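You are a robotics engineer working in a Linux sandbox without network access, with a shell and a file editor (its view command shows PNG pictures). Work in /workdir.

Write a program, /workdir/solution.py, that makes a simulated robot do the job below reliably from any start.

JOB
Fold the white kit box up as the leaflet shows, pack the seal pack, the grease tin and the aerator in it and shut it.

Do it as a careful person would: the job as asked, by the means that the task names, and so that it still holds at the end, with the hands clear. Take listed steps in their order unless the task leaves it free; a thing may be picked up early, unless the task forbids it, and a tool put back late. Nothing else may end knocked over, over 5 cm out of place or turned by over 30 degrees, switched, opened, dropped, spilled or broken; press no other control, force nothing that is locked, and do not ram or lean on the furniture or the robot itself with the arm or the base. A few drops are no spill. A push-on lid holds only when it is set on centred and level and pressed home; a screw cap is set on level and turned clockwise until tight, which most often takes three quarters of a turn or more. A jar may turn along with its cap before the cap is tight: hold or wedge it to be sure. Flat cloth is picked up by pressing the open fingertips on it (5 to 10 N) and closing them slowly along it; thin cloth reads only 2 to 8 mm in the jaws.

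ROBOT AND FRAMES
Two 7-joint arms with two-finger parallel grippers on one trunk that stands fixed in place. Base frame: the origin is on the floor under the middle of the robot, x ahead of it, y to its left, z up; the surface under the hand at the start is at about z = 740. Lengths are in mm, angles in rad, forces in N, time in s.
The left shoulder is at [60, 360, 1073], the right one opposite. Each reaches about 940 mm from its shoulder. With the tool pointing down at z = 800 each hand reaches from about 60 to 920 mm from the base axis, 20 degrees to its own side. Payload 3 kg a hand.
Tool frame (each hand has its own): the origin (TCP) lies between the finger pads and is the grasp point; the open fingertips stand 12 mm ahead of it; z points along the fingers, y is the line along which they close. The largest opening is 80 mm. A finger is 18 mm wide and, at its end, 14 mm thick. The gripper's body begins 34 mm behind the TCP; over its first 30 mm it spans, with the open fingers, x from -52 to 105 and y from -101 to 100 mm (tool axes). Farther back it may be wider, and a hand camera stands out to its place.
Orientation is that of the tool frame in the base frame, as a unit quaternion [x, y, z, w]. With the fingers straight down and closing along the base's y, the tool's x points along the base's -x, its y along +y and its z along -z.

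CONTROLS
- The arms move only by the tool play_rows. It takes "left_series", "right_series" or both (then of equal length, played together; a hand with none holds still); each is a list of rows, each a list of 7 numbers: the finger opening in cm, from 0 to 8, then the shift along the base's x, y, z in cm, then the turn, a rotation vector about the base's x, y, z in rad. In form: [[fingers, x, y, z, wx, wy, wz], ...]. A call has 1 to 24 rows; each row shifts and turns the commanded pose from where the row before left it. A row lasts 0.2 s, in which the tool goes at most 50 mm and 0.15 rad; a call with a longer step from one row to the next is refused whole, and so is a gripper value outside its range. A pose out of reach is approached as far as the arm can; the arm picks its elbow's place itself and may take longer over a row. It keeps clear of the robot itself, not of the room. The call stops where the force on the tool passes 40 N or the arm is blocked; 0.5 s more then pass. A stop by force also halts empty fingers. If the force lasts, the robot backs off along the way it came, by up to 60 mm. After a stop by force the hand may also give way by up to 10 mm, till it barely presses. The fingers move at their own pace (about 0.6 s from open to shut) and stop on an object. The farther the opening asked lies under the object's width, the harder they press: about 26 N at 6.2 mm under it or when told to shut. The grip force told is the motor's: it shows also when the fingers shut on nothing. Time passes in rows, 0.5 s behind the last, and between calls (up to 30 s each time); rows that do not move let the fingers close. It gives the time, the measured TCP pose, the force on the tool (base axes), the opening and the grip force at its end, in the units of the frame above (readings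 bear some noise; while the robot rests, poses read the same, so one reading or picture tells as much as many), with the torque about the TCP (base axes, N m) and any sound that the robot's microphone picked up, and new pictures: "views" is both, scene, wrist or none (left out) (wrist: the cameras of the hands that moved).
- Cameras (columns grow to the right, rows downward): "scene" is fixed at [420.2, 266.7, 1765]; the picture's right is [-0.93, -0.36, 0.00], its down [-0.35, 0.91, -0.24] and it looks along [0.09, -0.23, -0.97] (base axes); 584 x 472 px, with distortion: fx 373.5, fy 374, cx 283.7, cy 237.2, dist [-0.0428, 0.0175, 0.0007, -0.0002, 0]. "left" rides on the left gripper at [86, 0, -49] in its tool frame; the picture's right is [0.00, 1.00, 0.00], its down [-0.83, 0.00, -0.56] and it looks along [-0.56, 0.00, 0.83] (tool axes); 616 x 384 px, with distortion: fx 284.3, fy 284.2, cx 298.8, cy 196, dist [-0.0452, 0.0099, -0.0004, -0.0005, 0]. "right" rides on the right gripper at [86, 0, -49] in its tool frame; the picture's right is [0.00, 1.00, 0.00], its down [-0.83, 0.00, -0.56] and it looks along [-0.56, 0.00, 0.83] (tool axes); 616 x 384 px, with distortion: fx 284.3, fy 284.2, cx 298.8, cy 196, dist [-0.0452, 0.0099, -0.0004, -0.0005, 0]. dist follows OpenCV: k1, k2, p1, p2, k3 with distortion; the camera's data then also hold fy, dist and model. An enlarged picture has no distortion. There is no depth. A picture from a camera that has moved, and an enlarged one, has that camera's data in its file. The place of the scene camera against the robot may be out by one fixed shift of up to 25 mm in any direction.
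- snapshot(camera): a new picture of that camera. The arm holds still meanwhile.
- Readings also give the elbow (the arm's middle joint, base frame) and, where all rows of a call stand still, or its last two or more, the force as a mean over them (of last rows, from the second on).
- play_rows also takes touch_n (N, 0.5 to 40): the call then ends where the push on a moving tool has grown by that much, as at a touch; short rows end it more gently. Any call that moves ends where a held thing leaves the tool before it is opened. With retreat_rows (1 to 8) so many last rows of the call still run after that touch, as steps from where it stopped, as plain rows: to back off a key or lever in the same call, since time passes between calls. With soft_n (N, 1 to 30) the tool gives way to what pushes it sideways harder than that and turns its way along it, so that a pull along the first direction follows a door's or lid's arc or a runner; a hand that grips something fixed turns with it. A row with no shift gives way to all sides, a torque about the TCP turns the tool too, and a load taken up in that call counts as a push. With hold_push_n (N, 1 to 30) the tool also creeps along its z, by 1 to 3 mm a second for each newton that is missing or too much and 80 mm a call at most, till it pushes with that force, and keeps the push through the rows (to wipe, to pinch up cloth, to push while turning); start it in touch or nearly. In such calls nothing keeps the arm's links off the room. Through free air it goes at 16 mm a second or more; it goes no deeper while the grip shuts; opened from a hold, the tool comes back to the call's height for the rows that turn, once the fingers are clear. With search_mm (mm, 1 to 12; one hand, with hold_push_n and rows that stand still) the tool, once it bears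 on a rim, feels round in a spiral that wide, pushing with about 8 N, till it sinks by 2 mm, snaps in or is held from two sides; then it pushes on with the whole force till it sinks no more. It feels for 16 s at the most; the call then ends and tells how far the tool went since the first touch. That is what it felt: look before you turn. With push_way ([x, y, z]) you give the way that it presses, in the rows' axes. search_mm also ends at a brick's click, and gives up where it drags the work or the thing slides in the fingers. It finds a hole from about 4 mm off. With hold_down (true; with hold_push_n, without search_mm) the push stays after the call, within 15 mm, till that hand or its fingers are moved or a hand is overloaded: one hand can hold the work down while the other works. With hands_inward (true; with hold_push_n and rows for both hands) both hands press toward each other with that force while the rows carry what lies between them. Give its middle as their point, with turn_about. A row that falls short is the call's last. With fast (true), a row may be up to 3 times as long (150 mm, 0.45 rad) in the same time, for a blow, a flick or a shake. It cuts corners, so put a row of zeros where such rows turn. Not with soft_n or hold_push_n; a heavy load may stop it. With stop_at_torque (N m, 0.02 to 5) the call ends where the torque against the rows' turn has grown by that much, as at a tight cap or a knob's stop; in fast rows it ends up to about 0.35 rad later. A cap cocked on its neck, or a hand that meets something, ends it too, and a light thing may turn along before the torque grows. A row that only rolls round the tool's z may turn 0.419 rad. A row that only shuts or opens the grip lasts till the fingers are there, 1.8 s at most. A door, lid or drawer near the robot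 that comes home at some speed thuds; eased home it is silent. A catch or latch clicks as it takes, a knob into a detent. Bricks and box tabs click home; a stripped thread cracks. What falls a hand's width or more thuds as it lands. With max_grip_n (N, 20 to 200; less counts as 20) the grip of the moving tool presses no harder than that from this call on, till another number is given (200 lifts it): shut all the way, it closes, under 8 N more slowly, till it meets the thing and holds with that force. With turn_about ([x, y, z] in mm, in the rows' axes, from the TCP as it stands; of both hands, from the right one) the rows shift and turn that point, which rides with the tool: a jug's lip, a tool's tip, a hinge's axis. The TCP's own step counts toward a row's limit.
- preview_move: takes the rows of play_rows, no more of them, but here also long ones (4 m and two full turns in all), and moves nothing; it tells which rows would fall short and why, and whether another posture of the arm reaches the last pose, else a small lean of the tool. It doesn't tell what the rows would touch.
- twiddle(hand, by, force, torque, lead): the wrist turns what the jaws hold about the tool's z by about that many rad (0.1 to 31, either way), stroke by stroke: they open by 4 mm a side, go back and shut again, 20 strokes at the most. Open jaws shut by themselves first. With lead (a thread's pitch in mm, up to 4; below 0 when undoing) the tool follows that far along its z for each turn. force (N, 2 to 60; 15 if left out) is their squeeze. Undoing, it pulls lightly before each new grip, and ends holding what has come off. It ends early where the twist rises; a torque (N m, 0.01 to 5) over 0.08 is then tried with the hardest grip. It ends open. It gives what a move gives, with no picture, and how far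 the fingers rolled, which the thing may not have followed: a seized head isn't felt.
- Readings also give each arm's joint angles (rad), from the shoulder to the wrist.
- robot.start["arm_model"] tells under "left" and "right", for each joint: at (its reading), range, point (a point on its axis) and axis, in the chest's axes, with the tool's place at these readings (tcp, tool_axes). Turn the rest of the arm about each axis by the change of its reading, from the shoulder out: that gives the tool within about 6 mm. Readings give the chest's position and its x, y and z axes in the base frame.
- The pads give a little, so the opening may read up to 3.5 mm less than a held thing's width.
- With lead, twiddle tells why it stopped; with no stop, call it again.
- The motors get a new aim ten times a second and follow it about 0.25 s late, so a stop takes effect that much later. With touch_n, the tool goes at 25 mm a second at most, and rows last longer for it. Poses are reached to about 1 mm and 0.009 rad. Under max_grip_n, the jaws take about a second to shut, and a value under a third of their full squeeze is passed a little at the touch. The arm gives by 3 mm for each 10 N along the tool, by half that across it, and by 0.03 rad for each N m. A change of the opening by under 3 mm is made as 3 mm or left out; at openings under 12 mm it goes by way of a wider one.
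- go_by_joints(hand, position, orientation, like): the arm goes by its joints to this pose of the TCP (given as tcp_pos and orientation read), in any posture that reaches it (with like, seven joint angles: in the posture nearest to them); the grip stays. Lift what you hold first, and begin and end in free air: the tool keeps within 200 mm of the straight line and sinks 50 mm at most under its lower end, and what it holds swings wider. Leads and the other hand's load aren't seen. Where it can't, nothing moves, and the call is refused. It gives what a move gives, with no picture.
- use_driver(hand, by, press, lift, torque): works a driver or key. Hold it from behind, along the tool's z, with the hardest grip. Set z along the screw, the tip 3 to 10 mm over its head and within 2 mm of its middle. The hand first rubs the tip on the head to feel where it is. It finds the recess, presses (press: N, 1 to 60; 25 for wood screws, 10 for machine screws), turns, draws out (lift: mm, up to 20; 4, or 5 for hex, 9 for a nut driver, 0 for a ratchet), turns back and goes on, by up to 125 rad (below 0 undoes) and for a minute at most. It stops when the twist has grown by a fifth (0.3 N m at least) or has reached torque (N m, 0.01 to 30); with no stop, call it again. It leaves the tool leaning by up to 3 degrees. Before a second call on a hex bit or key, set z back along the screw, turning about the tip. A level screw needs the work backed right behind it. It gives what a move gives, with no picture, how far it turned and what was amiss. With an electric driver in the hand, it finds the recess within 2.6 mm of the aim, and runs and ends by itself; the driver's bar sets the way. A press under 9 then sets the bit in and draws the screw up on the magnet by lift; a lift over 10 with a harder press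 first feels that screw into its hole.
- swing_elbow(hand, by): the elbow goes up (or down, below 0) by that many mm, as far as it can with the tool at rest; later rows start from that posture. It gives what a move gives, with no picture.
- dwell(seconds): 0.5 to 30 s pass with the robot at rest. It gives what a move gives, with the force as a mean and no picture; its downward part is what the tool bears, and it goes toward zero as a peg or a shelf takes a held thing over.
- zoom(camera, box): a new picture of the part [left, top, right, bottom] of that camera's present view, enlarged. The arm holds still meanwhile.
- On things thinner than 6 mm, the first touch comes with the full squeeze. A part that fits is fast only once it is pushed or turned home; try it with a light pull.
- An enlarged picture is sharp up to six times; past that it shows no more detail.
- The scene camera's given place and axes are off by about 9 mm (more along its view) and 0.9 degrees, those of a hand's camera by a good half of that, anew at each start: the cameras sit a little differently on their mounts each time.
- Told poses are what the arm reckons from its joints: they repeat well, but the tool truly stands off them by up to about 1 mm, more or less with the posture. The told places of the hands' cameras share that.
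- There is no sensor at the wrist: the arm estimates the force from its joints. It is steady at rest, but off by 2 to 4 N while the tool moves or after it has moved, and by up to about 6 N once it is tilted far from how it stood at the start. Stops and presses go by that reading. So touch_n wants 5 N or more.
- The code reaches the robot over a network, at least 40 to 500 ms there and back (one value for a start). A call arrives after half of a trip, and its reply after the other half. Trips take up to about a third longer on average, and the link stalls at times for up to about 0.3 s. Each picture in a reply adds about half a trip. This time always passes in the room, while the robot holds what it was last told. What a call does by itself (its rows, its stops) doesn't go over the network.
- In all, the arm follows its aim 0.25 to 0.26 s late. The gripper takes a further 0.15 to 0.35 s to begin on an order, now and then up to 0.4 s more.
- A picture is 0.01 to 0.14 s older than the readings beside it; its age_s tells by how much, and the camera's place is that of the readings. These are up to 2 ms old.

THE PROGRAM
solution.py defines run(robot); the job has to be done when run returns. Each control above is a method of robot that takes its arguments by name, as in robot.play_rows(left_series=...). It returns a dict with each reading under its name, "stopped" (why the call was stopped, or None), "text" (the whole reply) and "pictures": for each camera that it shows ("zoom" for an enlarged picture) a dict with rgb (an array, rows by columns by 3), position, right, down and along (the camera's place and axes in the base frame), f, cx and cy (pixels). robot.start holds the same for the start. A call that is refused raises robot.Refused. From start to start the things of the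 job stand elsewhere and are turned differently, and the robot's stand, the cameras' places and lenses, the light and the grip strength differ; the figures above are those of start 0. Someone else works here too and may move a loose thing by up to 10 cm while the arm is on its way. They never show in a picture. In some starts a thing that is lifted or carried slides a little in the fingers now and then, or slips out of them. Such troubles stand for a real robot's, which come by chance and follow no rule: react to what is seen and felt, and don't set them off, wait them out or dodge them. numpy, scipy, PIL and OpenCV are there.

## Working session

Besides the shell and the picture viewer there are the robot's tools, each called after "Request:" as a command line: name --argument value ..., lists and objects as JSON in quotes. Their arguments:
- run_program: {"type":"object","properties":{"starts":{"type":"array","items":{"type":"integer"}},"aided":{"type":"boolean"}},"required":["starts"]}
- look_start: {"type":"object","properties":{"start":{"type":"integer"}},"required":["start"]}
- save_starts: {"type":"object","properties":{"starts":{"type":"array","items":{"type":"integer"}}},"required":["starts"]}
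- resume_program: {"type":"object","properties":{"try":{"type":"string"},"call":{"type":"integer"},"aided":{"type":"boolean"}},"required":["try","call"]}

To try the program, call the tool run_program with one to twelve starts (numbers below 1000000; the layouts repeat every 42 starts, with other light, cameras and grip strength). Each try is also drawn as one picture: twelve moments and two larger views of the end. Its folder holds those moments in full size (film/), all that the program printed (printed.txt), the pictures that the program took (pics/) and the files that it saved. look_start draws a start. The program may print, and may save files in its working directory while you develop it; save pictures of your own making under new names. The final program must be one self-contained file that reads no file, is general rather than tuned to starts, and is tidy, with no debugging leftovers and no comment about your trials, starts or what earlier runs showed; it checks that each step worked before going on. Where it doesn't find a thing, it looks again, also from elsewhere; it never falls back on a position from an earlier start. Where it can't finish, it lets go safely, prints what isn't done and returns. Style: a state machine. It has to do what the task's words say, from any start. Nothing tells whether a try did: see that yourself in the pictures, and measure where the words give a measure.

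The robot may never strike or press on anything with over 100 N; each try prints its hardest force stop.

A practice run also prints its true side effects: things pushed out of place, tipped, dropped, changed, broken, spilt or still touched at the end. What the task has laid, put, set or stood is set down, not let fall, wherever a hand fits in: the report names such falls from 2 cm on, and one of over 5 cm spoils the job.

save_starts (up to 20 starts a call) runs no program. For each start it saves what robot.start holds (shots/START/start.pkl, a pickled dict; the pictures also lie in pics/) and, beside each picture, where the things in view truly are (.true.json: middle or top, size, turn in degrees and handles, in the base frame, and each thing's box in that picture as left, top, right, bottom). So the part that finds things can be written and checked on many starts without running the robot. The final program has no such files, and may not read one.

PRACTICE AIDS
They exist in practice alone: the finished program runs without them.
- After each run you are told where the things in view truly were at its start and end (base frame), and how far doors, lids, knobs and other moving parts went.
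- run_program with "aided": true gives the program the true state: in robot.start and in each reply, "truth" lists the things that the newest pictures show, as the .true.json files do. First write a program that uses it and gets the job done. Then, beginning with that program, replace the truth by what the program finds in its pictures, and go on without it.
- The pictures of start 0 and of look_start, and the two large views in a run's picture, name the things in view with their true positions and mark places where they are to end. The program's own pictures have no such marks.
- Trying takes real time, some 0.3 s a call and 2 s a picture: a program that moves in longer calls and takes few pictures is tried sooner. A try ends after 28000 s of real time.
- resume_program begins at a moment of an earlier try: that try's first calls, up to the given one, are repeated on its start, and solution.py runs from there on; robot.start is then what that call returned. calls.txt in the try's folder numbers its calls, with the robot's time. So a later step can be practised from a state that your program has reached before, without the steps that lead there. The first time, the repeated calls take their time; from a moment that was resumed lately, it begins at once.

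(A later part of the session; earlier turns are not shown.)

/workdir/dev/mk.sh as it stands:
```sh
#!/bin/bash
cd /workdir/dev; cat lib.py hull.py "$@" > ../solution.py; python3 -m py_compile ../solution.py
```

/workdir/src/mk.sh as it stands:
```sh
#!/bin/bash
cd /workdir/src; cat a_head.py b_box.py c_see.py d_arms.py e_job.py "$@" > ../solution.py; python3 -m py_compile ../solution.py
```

```bash
cd /workdir/src; sed -n 520,980p e_job.py
```

```text
    def roll_inner_wall(self, start):
        """Roll the inner wall over the ears, first with the back of the rear finger and then with its pad."""
        finger, path = self.front_finger, []
        for angle in range(start, 151, 10):
            top = min(angle, 90) * 0.85
            y, z = (vec(-WALL_Y, 49.4) + 6.9 * vec(sin(top), cos(top)) +
                    (28 + 13 * min(1, angle / 140)) * vec(sin(angle), cos(angle)))
            lean = 10 * min(1, (150 - angle) / 50)
            if angle < 90:
                path.append(finger(y, z, lean))
            else:
                y -= 7 * (angle == 90)
                path.append(finger(y, z, lean, min(50, y + 98 + (150 - angle) / 4), pad=True))
        for first in range(0, len(path), 3):
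            self.arms.go(self.fore, *path[first:first + 3], step=3.5)

    def lock_inner_wall(self):
        """Pinch both walls together and tell whether the tabs clicked. Rolling the hand shears the walls:
        first the tabs up and over the floor, then down into their slots. The palm presses them home."""
        arms, hand, clicks = self.arms, self.fore, self.arms.clicks

        def pinch(gap, lean, height):
            width = max(gap, 9.5 + 35 * sin(lean))
            pose = self.front_finger(-98.5 + width - 35 * sin(lean), height, -lean, width, pad=True)
            arms.go(hand, pose._replace(gap=gap), step=3)
            arms.wait(0.5)

        for stage in ((29, 10, 14), (25, 10, 14), (21.5, 8, 14.5), (18, 6, 15), (14, 3, 15.5), (2, 0, 16.5)):
            pinch(*stage)
        if arms.gap(hand) < 6:
            raise Trouble("the front wall is not between the fingers")
        if arms.gap(hand) > 11.5:
            return False
        for stage in ((2, 0, 14.5), (2, 4, 13), (2, 8, 12)):
            pinch(*stage)
        arms.set_gap(hand, 30)
        arms.go(hand, *[self.pose((-55, -93.5, height), self.stance(hand, 0)) for height in (12, -6)], step=3)
        arms.wait(1)
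        home = arms.clicks > clicks or self.where(hand)[2] < 3.5
        arms.go(hand, self.pose((-55, -93.5, 14), self.stance(hand, 0)), step=10)
        return home

    # ---- back wall, wings and flap

    def hold_tray(self, free=(), seeds=()):
        """The fore hand takes the tray by its near side and keeps it until the flap is folded."""
        if not self.tray_held:
            self.take_stock(free, seeds)
            self.take_side(NEAR)
            self.tray_held = True

    def flap_grip(self, back, lid, flap, gap, x=30, pitch=0.0, off=0.0, pull=0.0):
        """The aft hand's pose on the flap when the creases stand at these angles."""
        point = vec(x, WALL_Y, CARD / 2)
        for length, angle in ((WALL_HEIGHT, back), (LID_LENGTH + pull, back + lid), (21 + off, back + lid + flap)):
            point += length * vec(0, cos(angle), sin(angle))
        return self.pose(pitched(point, pitch), self.stance(self.aft, 0, 0, 90 - pitch - back - lid - flap), gap)

    def back_wall(self):
        """Tip the tray forward to get at the flap, then pull the lid upright by it."""
        arms, fore, aft, grip = self.arms, self.fore, self.aft, self.flap_grip
        if self.box["back"]:
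            self.measure_lid()
        self.hold_tray()
        back, lid = self.box["back"], self.box["lid"]
        tipped = max(22 - (back + lid) / 2, 1)
        arms.go(aft, self.pose((0, 400, 140 + 3 * (back + lid)), self.stance(aft, 45, 0, 30), 80),
                grip(back - 3, lid, 0, 80, pitch=tipped, off=45))
        arms.settle(aft)
        arms.go(fore, *[self.side_hold(NEAR, pitch) for pitch in steps(0, tipped, 6)])
        arms.go(aft, grip(back - 3, lid, 0, 80, pitch=tipped), step=20)
        self.grip_card(aft, "flap")
        self.box = self.box.changed({"back": 45, "lid": 12})
        start, shares = back + lid + tipped, steps(0, 1, 7)
        arms.move({fore: [self.side_hold(NEAR, tipped * (1 - t), lift=-4 * (t == 1)) for t in shares],
                   aft: [grip(back + (start - back) * t, lid * (1 - t), 0, 0, pitch=tipped * (1 - t), pull=2.75 * t)
                         for t in shares]})
        arms.go(aft, *[grip(angle, 0, 0, 0, pull=3) for angle in steps(start, 90, 12)], grip(90, 10, -10, 0, pull=4))
        arms.move({fore: [self.side_hold(NEAR, lift=-7)], aft: [grip(90, 20, -18, 0, pull=8)]}, step=8)
        arms.wait(8)
        arms.move({fore: [self.side_hold(NEAR, lift=-4)],
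                   aft: [grip(90 - 22 * t, 20 + 20 * t, -18 + 8 * t, 0) for t in steps(0, 1, 6)]})
        arms.wait(4)
        self.check_grip(aft, "flap")
        arms.go(aft, grip(60, 28, 0, 0))
        arms.set_gap(aft, 80)
        arms.go(aft, grip(54, 18, 0, 80), step=15)
        self.draw_back(aft, 40)
        return self.wings

    def draw_back(self, hand, distance):
        self.arms.shift(hand, -distance * self.arms.aim[hand].rotation[:, 2], step=20)

    def measure_lid(self):
        """Find how the back wall and the lid stand, now that they have sprung back."""
        free = ["back", "lid"] + [name for name in (("wing", FAR), ("wing", NEAR), "flap") if name in self.folded]
        seeds = [{"back": back, "lid": lid} for back in range(3, 66, 5) for lid in range(4, min(45, back + 20), 8)]
        self.hold_tray(free, seeds)
        self.arms.go(self.aft, self.pose((0, 150, 340), self.stance(self.aft, 0, 0, 10), 80))
        self.arms.settle(self.aft)
        self.locate(free, [self.aft], seeds)

    def wings(self):
        for side in (FAR, NEAR):
            if ("wing", side) not in self.folded:
                self.measure_lid()
                if self.box["back"] < 25:
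                    return self.back_wall
                self.twist_wing(side)
        return self.flap

    def twist_wing(self, side):
        arms, hand = self.arms, self.aft
        back, slope = self.box["back"], self.box["back"] + self.box["lid"]
        along, inward = vec(0, cos(slope), sin(slope)), vec(0, -sin(slope), cos(slope))
        hinge = vec(WING_X * side, WALL_Y + WALL_HEIGHT * cos(back), CARD / 2 + WALL_HEIGHT * sin(back))

        def at(angle, gap, off=0.0):
            across = vec(side, 0, 0) * cos(angle) + inward * sin(angle)
            z, x = -along * cos(15) - across * sin(15), along * sin(15) - across * cos(15)
            return self.pose(hinge + 150 * along + 25 * across - off * z, tool_axes(self.way(*z), self.way(*x)), gap)

        arms.go(hand, self.pose(hinge * vec(0, 1, 1) + 250 * along, self.stance(hand, 60, 0, 12), 80), at(0, 80, 95))
        arms.settle(hand)
        arms.go(hand, at(0, 80), step=20)
        self.grip_card(hand, "wing")
        arms.go(hand, *[at(angle, 0) for angle in steps(0, 104, 18)])
        arms.wait(8)
        self.check_grip(hand, "wing")
        arms.go(hand, *[at(angle, 0) for angle in steps(104, 62, 7)])
        self.folded.add(("wing", side))
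        self.box = self.box.changed({("wing", side): 60})
        arms.set_gap(hand, 24)
        self.draw_back(hand, 95)

    def flap(self):
        arms, hand = self.arms, self.aft
        self.measure_lid()
        back, lid = self.box["back"], self.box["lid"]
        ease = max(0.0, back + lid - 46) / 2

        def at(eased, angle, gap, off=0.0):
            return self.flap_grip(back - ease * eased, lid - ease * eased, angle, gap, x=50, off=off)

        arms.go(hand, at(0, 0, 80, 45))
        arms.settle(hand)
        arms.go(hand, at(0, 0, 80), step=20)
        self.grip_card(hand, "flap")
        arms.go(hand, *[at(t, 95 * t, 0) for t in steps(0, 1, 18)])
        arms.wait(8)
        self.check_grip(hand, "flap")
        arms.go(hand, *[at(1 - t, 95 - 40 * t, 0) for t in steps(0, 1, 5)])
        self.folded.add("flap")
        self.box = self.box.changed({"flap": 55})
        arms.set_gap(hand, 30)
        self.draw_back(hand, 70)
        self.park(hand)
        arms.set_gap(self.fore, 30)
        self.tray_held = False
        self.lift(self.fore)
        return self.pack

    # ---- the items

    def best_grasp(self, item, hand):
        """The hand's rotation that reaches the item and keeps clearest of the other things, and how clear that is."""
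        if item.heading is None:
            spins = np.arange(-30, 181, 15.0)
        else:
            spin = (180 - item.heading) * SIDE_OF[hand] % 180
            spins = [s for s in (spin - 180, spin, spin + 180) if -50 <= s <= 200]
        rims = np.vstack([RIMS[name][1] @ matrix.T + shift for name, (matrix, shift) in self.box.placements().items()])
        tall = self.plan.points[self.plan.tall][::3]
        others = [other for other in self.items.values() if other.name != item.name]
        half = ITEMS[item.name].width / 2 + 12 + FINGER / 2

        def rotation(spin, lean):
            return upright(hand, spin) @ turn(vec(0, 1, 0), lean)

        def room(spin, lean):
            x, y, z = rotation(spin, lean)[:2].T
            fingers = item.place + np.outer((-half, half), y)
            body = item.place - 70 * z + np.array([y * k for k in range(-90, 91, 30)] + [x * 90, x * 50, -x * 35])
            gaps = [np.linalg.norm(fingers - other.place, axis=1).min() - other.radius - 12 for other in others]
            for points, obstacles, size in ((fingers, rims[rims[:, 2] > BENCH + 6, :2], 12), (body, tall, 10),
                                            (body, rims[rims[:, 2] > BENCH + 54, :2], 25),
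                                            (item.place - [200 * z], rims[rims[:, 2] > BENCH + 120, :2], 65)):
                if len(obstacles):
                    gaps.append(np.linalg.norm(points[:, None] - obstacles, axis=-1).min() - size)
            overreach = max(0, np.linalg.norm(item.place - 300 * z - SHOULDER[hand]) - REACH)
            return min(gaps + [8 if lean else 25]) - overreach

        best = max(itertools.product(spins, (0, -10, 10, -20, 20, 30)),
                   key=lambda way: room(*way) - abs(way[0] - 70) / 50 - abs(way[1]) / 5)
        return rotation(*best), room(*best)

    def sight(self, name, hand):
        """Measure an item with this hand's camera; tell how far it lies from where it was thought to be."""
        known = self.items[name]
        found = find_items(self.arms.view(hand), name, known.place, (170, 170))
        if not found:
            return None
        self.items[name] = min(found, key=lambda item: np.linalg.norm(item.place - known.place))
        return np.linalg.norm(self.items[name].place - known.place)

    def search(self, name):
        """Look for a lost item from several places."""
        for x, y, z, spin, lean in SURVEY_POSES:
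            self.arms.move({hand: [self.raised(hand, 300), Pose(vec(x, y * side, z), upright(hand, spin, lean), 80)]
                            for hand, side in SIDE_OF.items()})
            if self.spot(name, [self.arms.view(hand) for hand in SIDE_OF]):
                return
        raise Trouble(f"the {name} was not found")

    def pick(self, name, hand, lean=True):
        """Take an item by its upper half; return the hand's rotation."""
        arms, width = self.arms, ITEMS[name].width

        def over(height, gap=None):
            return Pose(vec(*self.items[name].place, BENCH + height) - rotation @ FINGERTIPS, rotation, gap)

        travel, moved = 260 if self.box["back"] else 130, math.inf
        for _ in range(8):
            rotation, close = self.best_grasp(self.items[name], hand)[0], moved < 25
            arms.go(hand, *([over(60)] if close else [self.raised(hand, travel), over(travel, 80), over(130)]))
            moved = self.sight(name, hand)
            if moved is None:
                self.search(name)
                raise Trouble(f"the {name} was not where it had been")
            if close and moved < 4:
                break
        else:
            raise Trouble(f"the {name} does not lie still")
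        arms.settle(hand)
        rotation = self.best_grasp(self.items[name], hand)[0]
        if not lean and leans(rotation):
            raise Trouble(f"the {name} cannot be taken from straight above")
        arms.go(hand, over(58, width + 24), step=15)
        if arms.touch(hand, over(8.5), 12):
            raise Trouble(f"a finger came down on something by the {name}")
        arms.set_gap(hand, 0, max_grip_n=20)
        if abs(arms.gap(hand) - width + 1) > 4:
            raise Trouble(f"the {name} is not between the fingers")
        self.carried = name, hand
        return rotation

    def carry(self, hand, place, rotation, height):
        """Carry the held item at this height, set it down at a place in the base frame and let go."""
        arms, (name, _) = self.arms, self.carried

        def over(lift):
            return Pose(place + UP * (8.5 + lift) - rotation @ FINGERTIPS, rotation)

        arms.go(hand, self.raised(hand, 0), self.raised(hand, height + 8.5 + TIP), over(height), over(min(height, 60)),
                step=25)
        arms.settle(hand)
        arms.go(hand, over(min(height, 16)), step=12)
        arms.touch(hand, over(-2), 6)
        arms.set_gap(hand, ITEMS[name].width + 12)
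        self.carried = None
        self.items[name] = self.items[name]._replace(place=place[:2])
        arms.go(hand, over(90), step=25, max_grip_n=200)

    def check_tray(self, view):
        """See which items lie in the tray; one that has been packed and isn't there has to be packed again."""
        inside = {item.name: item for name in ITEMS for item in find_items(view, name, self.box.origin, (150, 150))
                  if abs(self.box.to_box(vec(*item.place, 0))[:2]).max() < SIDE_X}
        self.items.update(inside)
        self.packed &= set(inside)
        return inside

    def free_slot(self, name, inside):
        """The item's own place in the tray, or the nearest one that the items in there leave free."""
        kind = ITEMS[name]
        finger = vec(kind.width / 2 + 13, 0, 0)

        def cost(slot):
            overlap = sum(max(0, size + other.radius - np.linalg.norm(self.box.to_base(point)[:2] - other.place))
                          for point, size in ((slot, self.items[name].radius + 4), (slot - finger, 15),
                                              (slot + finger, 15))
                          for other in inside.values() if other.name != name)
            return math.dist(slot[:2], kind.slot) + 20 * overlap

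        return min((vec(x, y, CARD) for x in range(-40, 41, 5) for y in range(-45, 36, 5)), key=cost)

    def pack(self):
        inside = self.check_tray(self.look_over()[0])
        name = next((name for name in ITEMS if name not in self.packed), None)
        if name is None:
            return self.shut
        hand = self.hand_for(self.items[name])
        rotation, room = self.best_grasp(self.items[name], hand)
        if name in inside:          # it has fallen in: if the fingers get at it, it gets one try at being laid anew
            self.packed.add(name)
            if room < 5 or leans(rotation):
                return self.pack
        self.park(*SIDE_OF)
        if leans(rotation):
            self.set_aside(name)
            return self.pack
        self.pick(name, hand, lean=False)
        self.carry(hand, self.box.to_base(self.free_slot(name, inside)), self.stance(hand, 90),
                   70 if hand == self.fore else 250)
        self.packed.add(name)
        return self.pack

    # ---- shutting

    def shut(self):
        """See how far the lid has got, and choose the next step by that."""
        views = self.look_over()
        stages = [fit_box(views, self.box.changed(stage), PLACE) for stage in LID_STAGES]
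        if max(stages, key=lambda box: cover(views, box)) is stages[-1]:
            return None
        if self.box["back"] + self.box["lid"] < 125 or min(self.box[wing] for wing in WINGS) < 72:
            return self.tuck_wings
        return self.tuck_flap

    def lid_finger(self, point, lean):
        """A pose of the aft hand by the tip of its near finger; the far one hangs beside the lid."""
        rotation = self.stance(self.aft, 90, 15, lean)
        return self.pose(point, rotation, 80, pad_tip(rotation, self.way(1, 0, 0), 80))

    def bring_lid_over(self, opening, along):
        """While the fore hand holds the front wall, push the lid from behind until it is only this far open."""
        arms, fore, aft = self.arms, self.fore, self.aft

        def wall(height, gap):
            return self.pose((0, -93.2, height), self.stance(fore, 0), gap)

        self.park(aft)
        arms.move({aft: [self.lid_finger((48, 320, 270), 30), self.lid_finger((48, 300, 125), 70)],
                   fore: [wall(270, 36), wall(110, 36)]})
        self.check_unmoved(fore)
        arms.settle(*SIDE_OF)
        arms.go(fore, wall(65, 36), wall(36, 36), step=15)
        arms.set_gap(fore, 0)
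        if not 7 < arms.gap(fore) < 12:
            raise Trouble("the front wall is not between the fingers")
        arc = [self.lid_finger((48, WALL_Y + 171 * cos(slope), 171 * sin(slope)), min(70, 135 - slope))
               for slope in range(46, 90, 8)]
        arms.go(aft, *arc, *[self.lid_finger(lid_point(a, 48, along, 1.4), 45) for a in steps(95, opening, 4)],
                step=10)
        arms.set_gap(fore, 30)

    def tuck_wings(self):
        """Squeeze the lid's wings in from both sides and lower them between the side walls."""
        arms, fore, aft = self.arms, self.fore, self.aft
        along, wide, low = 125, 63, 21

        def lid_finger(opening, x):
            return self.lid_finger(lid_point(opening, x, along, 1.4), min(45, opening))

        def wing_finger(opening, x):
            rotation = self.stance(fore, 90, -20, min(30, opening - 12))
            return self.pose(lid_point(opening, -x, along + 10, -16), rotation, 80,
                             back_tip(rotation, self.way(1, 0, 0), 80))

        if self.box["back"] + self.box["lid"] < 90 and not self.in_place(3):
            self.take_stock()
        self.bring_lid_over(wide, along)
        arms.go(fore, self.raised(fore, 85), self.pose((-60, -170, 130), self.stance(fore, 45, 0, -10), 80),
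                self.pose((-190, -60, 170), self.stance(fore, 90, -10)), wing_finger(wide, 125))
        arms.settle(fore)
        arms.move({aft: [lid_finger(wide, 3.5)], fore: [wing_finger(wide, 81)]}, step=4)
        openings = steps(wide, low, 18)
        with suppress(Trouble):     # if a wing catches, the next look shows it
            arms.move({aft: [lid_finger(a, 3.5) for a in openings], fore: [wing_finger(a, 81) for a in openings]},
                      touch_n=20)
        arms.move({hand: [Pose(arms.aim[hand].position + self.way(x, 0, 0), gap=80)]
                   for hand, x in ((aft, 27), (fore, -34))}, step=8)
        self.box = self.box.changed({"back": 87, "lid": 93 - low, **dict.fromkeys(WINGS, 88)})
        self.park(*SIDE_OF)
        return self.shut

    def tuck_flap(self):
        """With the aft hand as a stop behind the box, bend the flap under and press the lid home."""
        arms, fore, aft = self.arms, self.fore, self.aft
        ajar, caught = 21, 10.5

        def stop(y, height):
            return self.pose((0, y, height), self.stance(aft, 90, 0, 22), 0, vec(-9, 0, TIP))

        def astride(opening, along, gap, above=1.4):
            rotation = self.stance(fore, 0, 0, opening - 20)
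            return self.pose(lid_point(opening, 0, along, above), rotation, gap,
                             pad_tip(rotation, self.way(0, -1, 0), gap))

        self.park(aft)
        arms.move({aft: [stop(130, 150), stop(125, 40)],
                   fore: [self.pose((0, -120, 270), self.stance(fore, 0), 80), astride(ajar, 150, 80, 70)]})
        arms.settle(*SIDE_OF)
        arms.move({aft: [stop(97, 40)], fore: [astride(ajar, 150, 80)]}, step=8)
        arms.go(fore, *[astride(ajar, 150 - 22 * t, 80 - 30 * t) for t in steps(0, 1, 10)])
        arms.go(fore, *[astride(a, 128, 50) for a in steps(ajar, caught, 7)])
        arms.go(fore, astride(caught, 160, 50), step=8)
        arms.go(fore, *[astride(a, 160, 50) for a in steps(caught, -1.2, 7)])
        arms.wait(5)
        arms.shift(fore, 60 * UP, step=10)
        arms.go(aft, stop(125, 40), step=10)
        self.box = self.box.changed({"back": 88, "lid": 92, "flap": 88})
        self.park(*SIDE_OF)
        return self.shut

    # ---- when a step fails

    def let_go(self):
        """Set down what is carried, open the hands and take them up and away from the work."""
        arms = self.arms
        if self.carried:
            name, hand = self.carried
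            self.carried = None
            if arms.gap(hand) > ITEMS[name].width / 2:
                with suppress(Trouble):
                    arms.touch(hand, Pose(vec(*arms.aim[hand].position[:2], BENCH + 6 + TIP)), 6)
                self.items[name] = self.items[name]._replace(place=arms.position(hand)[:2])
        order = (self.aft, self.fore) if self.box else tuple(SIDE_OF)
        for hand in order:
            with suppress(Trouble):
                wide = 80 if self.tray_held and hand == self.aft else min(80, arms.gap(hand) + 22)
                arms.set_gap(hand, max(arms.aim[hand].gap, wide), max_grip_n=200)
                self.draw_back(hand, 60)
        self.tray_held = False
        for hand in order:
            with suppress(Trouble):
                arms.shift(hand, vec(0, 50 * SIDE_OF[hand], 30))
        for hand in order:
            try:
                arms.go(hand, self.raised(hand, 270), self.standby(hand))
                arms.straighten(hand)
            except Trouble:
                with suppress(Trouble):
                    arms.swing_to(hand, self.standby(hand))


STATES = ("survey", "clear", "place", "sides", "ears", "front_wall", "back_wall", "wings", "flap", "pack",
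          "shut", "tuck_wings", "tuck_flap")
AFTER_TROUBLE = {"tuck_wings": "shut", "tuck_flap": "shut"}


def run(robot):
    job = Job(robot)
    state, visits, failures = job.survey, Counter(), Counter()
    while state:
        name = state.__name__
        visits[name] += 1
        if visits[name] > 20 or failures[name] > 3:
            job.let_go()
            print("Not done:", ", ".join(STATES[STATES.index(name):]))
            return
        try:
            state = state()
            failures[name] = 0
        except (Trouble, ValueError, cv2.error) as trouble:
            print(f"{name}: {trouble}")
            failures[name] += 1
            job.let_go()
            state = getattr(job, AFTER_TROUBLE.get(name, name))
    print("The box is folded, packed and shut.")
```

```bash
cd /workdir; cat runs/096_start82/printed.txt | tail; ls runs/096_start82; cut -c1-220 runs/096_start82/log.txt | head -120
```

```text
calls.txt
film
film.png
log.txt
pics
printed.txt
q.txt
solution.py
states.pkl
>> pack at 330 clock 585.3
331 look_over<pack:793 F[-0 1 -1]g79.5 A[-1 0 0]g79.9  box@521,82,741/179/0 pack@566,106,753/95/0 tin@574,426,750/-131/0 aerator@577,-350,749/82/0 flap=53 lid=18 lw=60 wt=86 rw=60 iw=93 fw=89 lfe=90 rfe=90 ls=89 rs=90  
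= LOCATE x=521.6 y=86.2 yaw=179.0 side+=90.0 side-=90.0 back=36.9 lid=19.7 wing+=59.9 wing-=57.8 flap=51.5 sup 290 0.68 err [-0.5  4.3] 0.0
>> pack at 333 clock 588.9
334 look_over<pack:793 F[-1 1 0]g79.5 A[-0 -0 2]g79.9   
= LOCATE x=521.7 y=86.2 yaw=179.0 side+=90.0 side-=90.0 back=37.1 lid=19.3 wing+=59.5 wing-=57.7 flap=51.3 sup 296 0.68 err [-0.6  4.2] 0.0
337 park<pack:759 F[0 0 0]g79.5 A[-0 -1 0]g79.9  bw=40 lbe=85 rbe=86  
338 park<pack:761 F[0 -0 -0]g79.5 A[0 -1 1]g79.9   
339 pick<pack:1384 F[0 -0 -0]g79.5 A[0 -1 0]g79.9   
= SIGHT grease tin 0.5 [573.9 427.4] err [-0.1  1.4] None
341 pick<pack:1384 F[-1 0 0]g79.5 A[-1 0 0]g79.9   
= SIGHT grease tin 1.1 [573.7 428.5] err [-0.3  2.5] None
343 pick<pack:1397 F[-1 -1 0]g71.5 A[-0 0 0]g79.9   
344 pick<pack:1398 F[0 -0 -1]g71.5 A[-0 0 0]g79.9   
345 pick<pack:1400 F[0 -0 -1]g46.5 A[-0 0 0]g79.9   
346 carry<pack:1413 F[-0 0 -1]g46.5 A[0 1 1]g79.9  tin@521,47,813/-147/0  
347 carry<pack:1416 F[-1 0 -0]g46.5 A[0 1 1]g79.9  tin@523,48,770/-147/1  
348 carry<pack:1417 F[0 -0 -1]g46.5 A[0 1 1]g79.9  tin@523,48,753/-147/0 STOP stopped in row 5 (left hand): the force on the tool changed by as much as was asked; the commanded pose now lies on the row's line, as far alo
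349 carry<pack:1418 F[0 0 -1]g60.5 A[0 1 1]g79.9   
350 carry<pack:1421 F[-0 1 -0]g60.5 A[-0 -0 0]g79.9   
>> pack at 350 clock 616.7
351 look_over<pack:793 F[-0 1 -2]g79.9 A[-1 1 1]g79.9   
= LOCATE x=521.7 y=86.4 yaw=178.9 side+=90.0 side-=90.0 back=36.6 lid=19.9 wing+=60.1 wing-=58.0 flap=50.6 sup 287 0.67 err [-0.6  4.5] 0.1
354 park<pack:759 F[2 0 0]g79.9 A[-1 -1 -0]g79.9   
355 park<pack:761 F[1 0 -0]g79.9 A[-1 -2 0]g79.9   
356 pick<pack:1384 F[1 1 -0]g79.9 A[-1 -0 1]g79.9   
= SIGHT aerator 0.1 [ 576.6 -351.8] err [-0.4 -1.8] None
358 pick<pack:1384 F[1 0 -0]g79.9 A[-1 0 0]g79.9   
= SIGHT aerator 0.5 [ 576.3 -352.3] err [-0.7 -2.3] None
360 pick<pack:1397 F[1 1 -0]g79.9 A[-1 -1 1]g48.0   
361 pick<pack:1398 F[1 1 -1]g79.9 A[-0 -0 0]g48.0   
362 pick<pack:1400 F[1 0 -1]g79.9 A[-1 -0 0]g23.1   
363 carry<pack:1413 F[1 0 -1]g79.9 A[-1 -1 1]g23.2  aerator@515,-39,1000/92/0  
364 carry<pack:1413 F[1 1 -0]g79.9 A[-2 -1 1]g23.1  aerator@482,129,811/97/0  
365 carry<pack:1416 F[1 0 -0]g79.9 A[-2 1 -1]g23.1  aerator@482,130,768/97/0  
366 carry<pack:1417 F[2 0 -0]g79.9 A[-1 -0 1]g23.1  aerator@483,130,753/97/0 STOP stopped in row 5 (right hand): the force on the tool changed by as much as was asked; the commanded pose now lies on the row's line, as fa
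367 carry<pack:1418 F[1 0 -0]g79.9 A[-1 -0 1]g36.1   
368 carry<pack:1421 F[1 0 -1]g79.9 A[-1 -1 0]g36.1   
>> pack at 368 clock 653.2
369 look_over<pack:793 F[0 1 -2]g79.9 A[-2 -0 1]g79.9   
= LOCATE x=521.6 y=85.7 yaw=179.0 side+=90.0 side-=90.0 back=36.7 lid=19.9 wing+=60.1 wing-=58.1 flap=51.6 sup 289 0.66 err [-0.6  3.7] 0.0
>> shut at 371 clock 657.4
372 look_over<shut:793 F[0 0 -1]g79.9 A[-0 1 2]g79.9   
= LOCATE x=521.9 y=86.0 yaw=179.0 side+=90.0 side-=90.0 back=37.0 lid=19.6 wing+=60.1 wing-=57.7 flap=51.7 sup 274 0.65 err [-0.9  4.1] 0.0
>> tuck_wings at 374 clock 659.2
375 park<bring_lid_over:759 F[0 -0 -1]g79.9 A[-1 -0 0]g79.9   
376 bring_lid_over<tuck_wings:1491 F[0 0 -1]g35.6 A[-1 2 1]g79.9   
378 bring_lid_over<tuck_wings:1495 F[-0 1 -0]g35.6 A[-1 1 1]g79.9   
379 bring_lid_over<tuck_wings:1496 F[-0 1 -0]g9.0 A[-1 1 1]g79.9  box@521,86,742/179/0 pack@566,110,753/95/0 tin@523,52,753/-147/0 aerator@483,134,753/97/0  
380 bring_lid_over<tuck_wings:1501 F[1 1 0]g9.0 A[-1 2 1]g79.9  lid=26 lbe=88  
381 bring_lid_over<tuck_wings:1501 F[-0 0 0]g9.0 A[-0 2 2]g79.9  lid=33  
382 bring_lid_over<tuck_wings:1503 F[1 1 0]g30.0 A[-1 2 2]g79.9   
383 tuck_wings:1521 F[2 -1 -0]g79.8 A[0 1 1]g79.9  box@520,92,741/-180/0 pack@565,116,753/96/0 tin@523,57,753/-146/0 aerator@480,138,752/98/0 flap=44 bw=85 rbe=89  
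384 tuck_wings:1524 F[-12 -2 0]g77.4 A[12 2 -0]g79.9  lid=36 lw=93 rw=101 bw=81  
385 tuck_wings:1527 F[-10 -2 -0]g77.8 A[10 1 3]g79.9  tin@526,55,754/-144/1 aerator@481,136,755/100/1 lid=72 lw=97 rw=106  
386 tuck_wings:1529 F[1 -0 1]g79.8 A[-0 -0 0]g79.9  aerator@481,136,752/100/0 lid=69 lw=87 rw=88 lbe=90  
387 park<tuck_wings:759 F[-1 0 1]g79.8 A[-0 -1 -0]g79.9  bw=90  
388 park<tuck_wings:761 F[-1 0 1]g79.8 A[-0 0 0]g79.9   
>> shut at 388 clock 700.1
389 look_over<shut:793 F[-0 2 -1]g79.8 A[-0 0 1]g79.9   
= LOCATE x=521.6 y=91.9 yaw=182.3 side+=90.0 side-=90.0 back=89.5 lid=69.2 wing+=100.0 wing-=87.0 flap=45.9 sup 291 0.61 err [0.3 1.9] -0.3
>> tuck_flap at 391 clock 704.3
392 park<tuck_flap:759 F[-1 0 -1]g79.8 A[0 -1 0]g79.9   
393 tuck_flap:1549 F[0 0 1]g79.8 A[-1 -0 1]g0.0   
394 tuck_flap:1552 F[1 -1 -0]g79.8 A[-0 1 0]g0.0   
395 tuck_flap:1553 F[2 -6 2]g51.0 A[-0 6 1]g0.0  flap=101 lid=72 bw=88  
396 tuck_flap:1554 F[1 -6 1]g50.8 A[-0 5 0]g0.0  box@523,91,741/-178/0 flap=106 lid=81  
397 tuck_flap:1555 F[0 0 -1]g49.7 A[-0 -0 0]g0.0  box@522,94,741/-178/0 pack@566,120,753/98/0 tin@526,59,753/-144/0 flap=93  
398 tuck_flap:1556 F[-1 -0 5]g49.8 A[-1 -0 -0]g0.0  flap=88 lid=92 bw=89  
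399 tuck_flap:1557 F[-2 0 3]g50.0 A[-1 -1 -0]g0.0   
400 tuck_flap:1558 F[-1 -0 0]g49.7 A[-0 -1 -1]g0.0   
401 tuck_flap:1559 F[-1 0 0]g49.7 A[-0 -1 1]g0.0   
402 park<tuck_flap:759 F[-0 0 -1]g79.7 A[0 -0 -1]g79.9   
403 park<tuck_flap:761 F[1 -0 1]g79.7 A[-0 -0 0]g79.9   
>> shut at 403 clock 745.3
404 look_over<shut:793 F[-1 1 -0]g79.7 A[-1 -0 0]g79.9   
= LOCATE x=519.1 y=95.9 yaw=182.5 side+=90.0 side-=90.0 back=89.3 lid=86.5 wing+=69.7 wing-=100.0 flap=100.0 sup 261 0.53 err [2.9 1. ] -0.5
## The box is folded, packed and shut.
```

View /workdir/runs/096_start82/film.png

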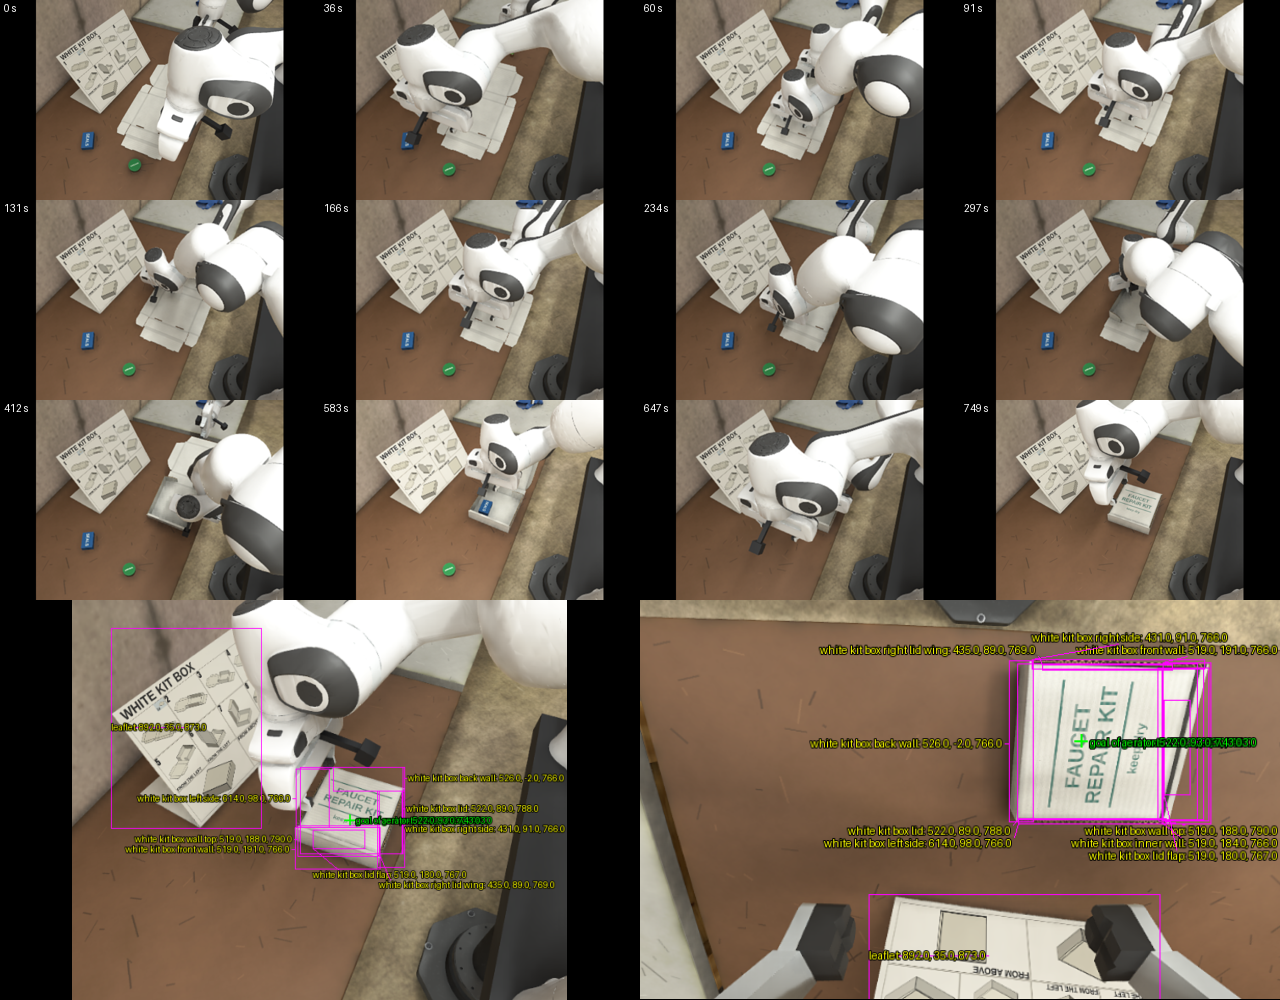

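```bash
cd /workdir/src; ./mk.sh z_dev.py
```

```text
(no output)
```

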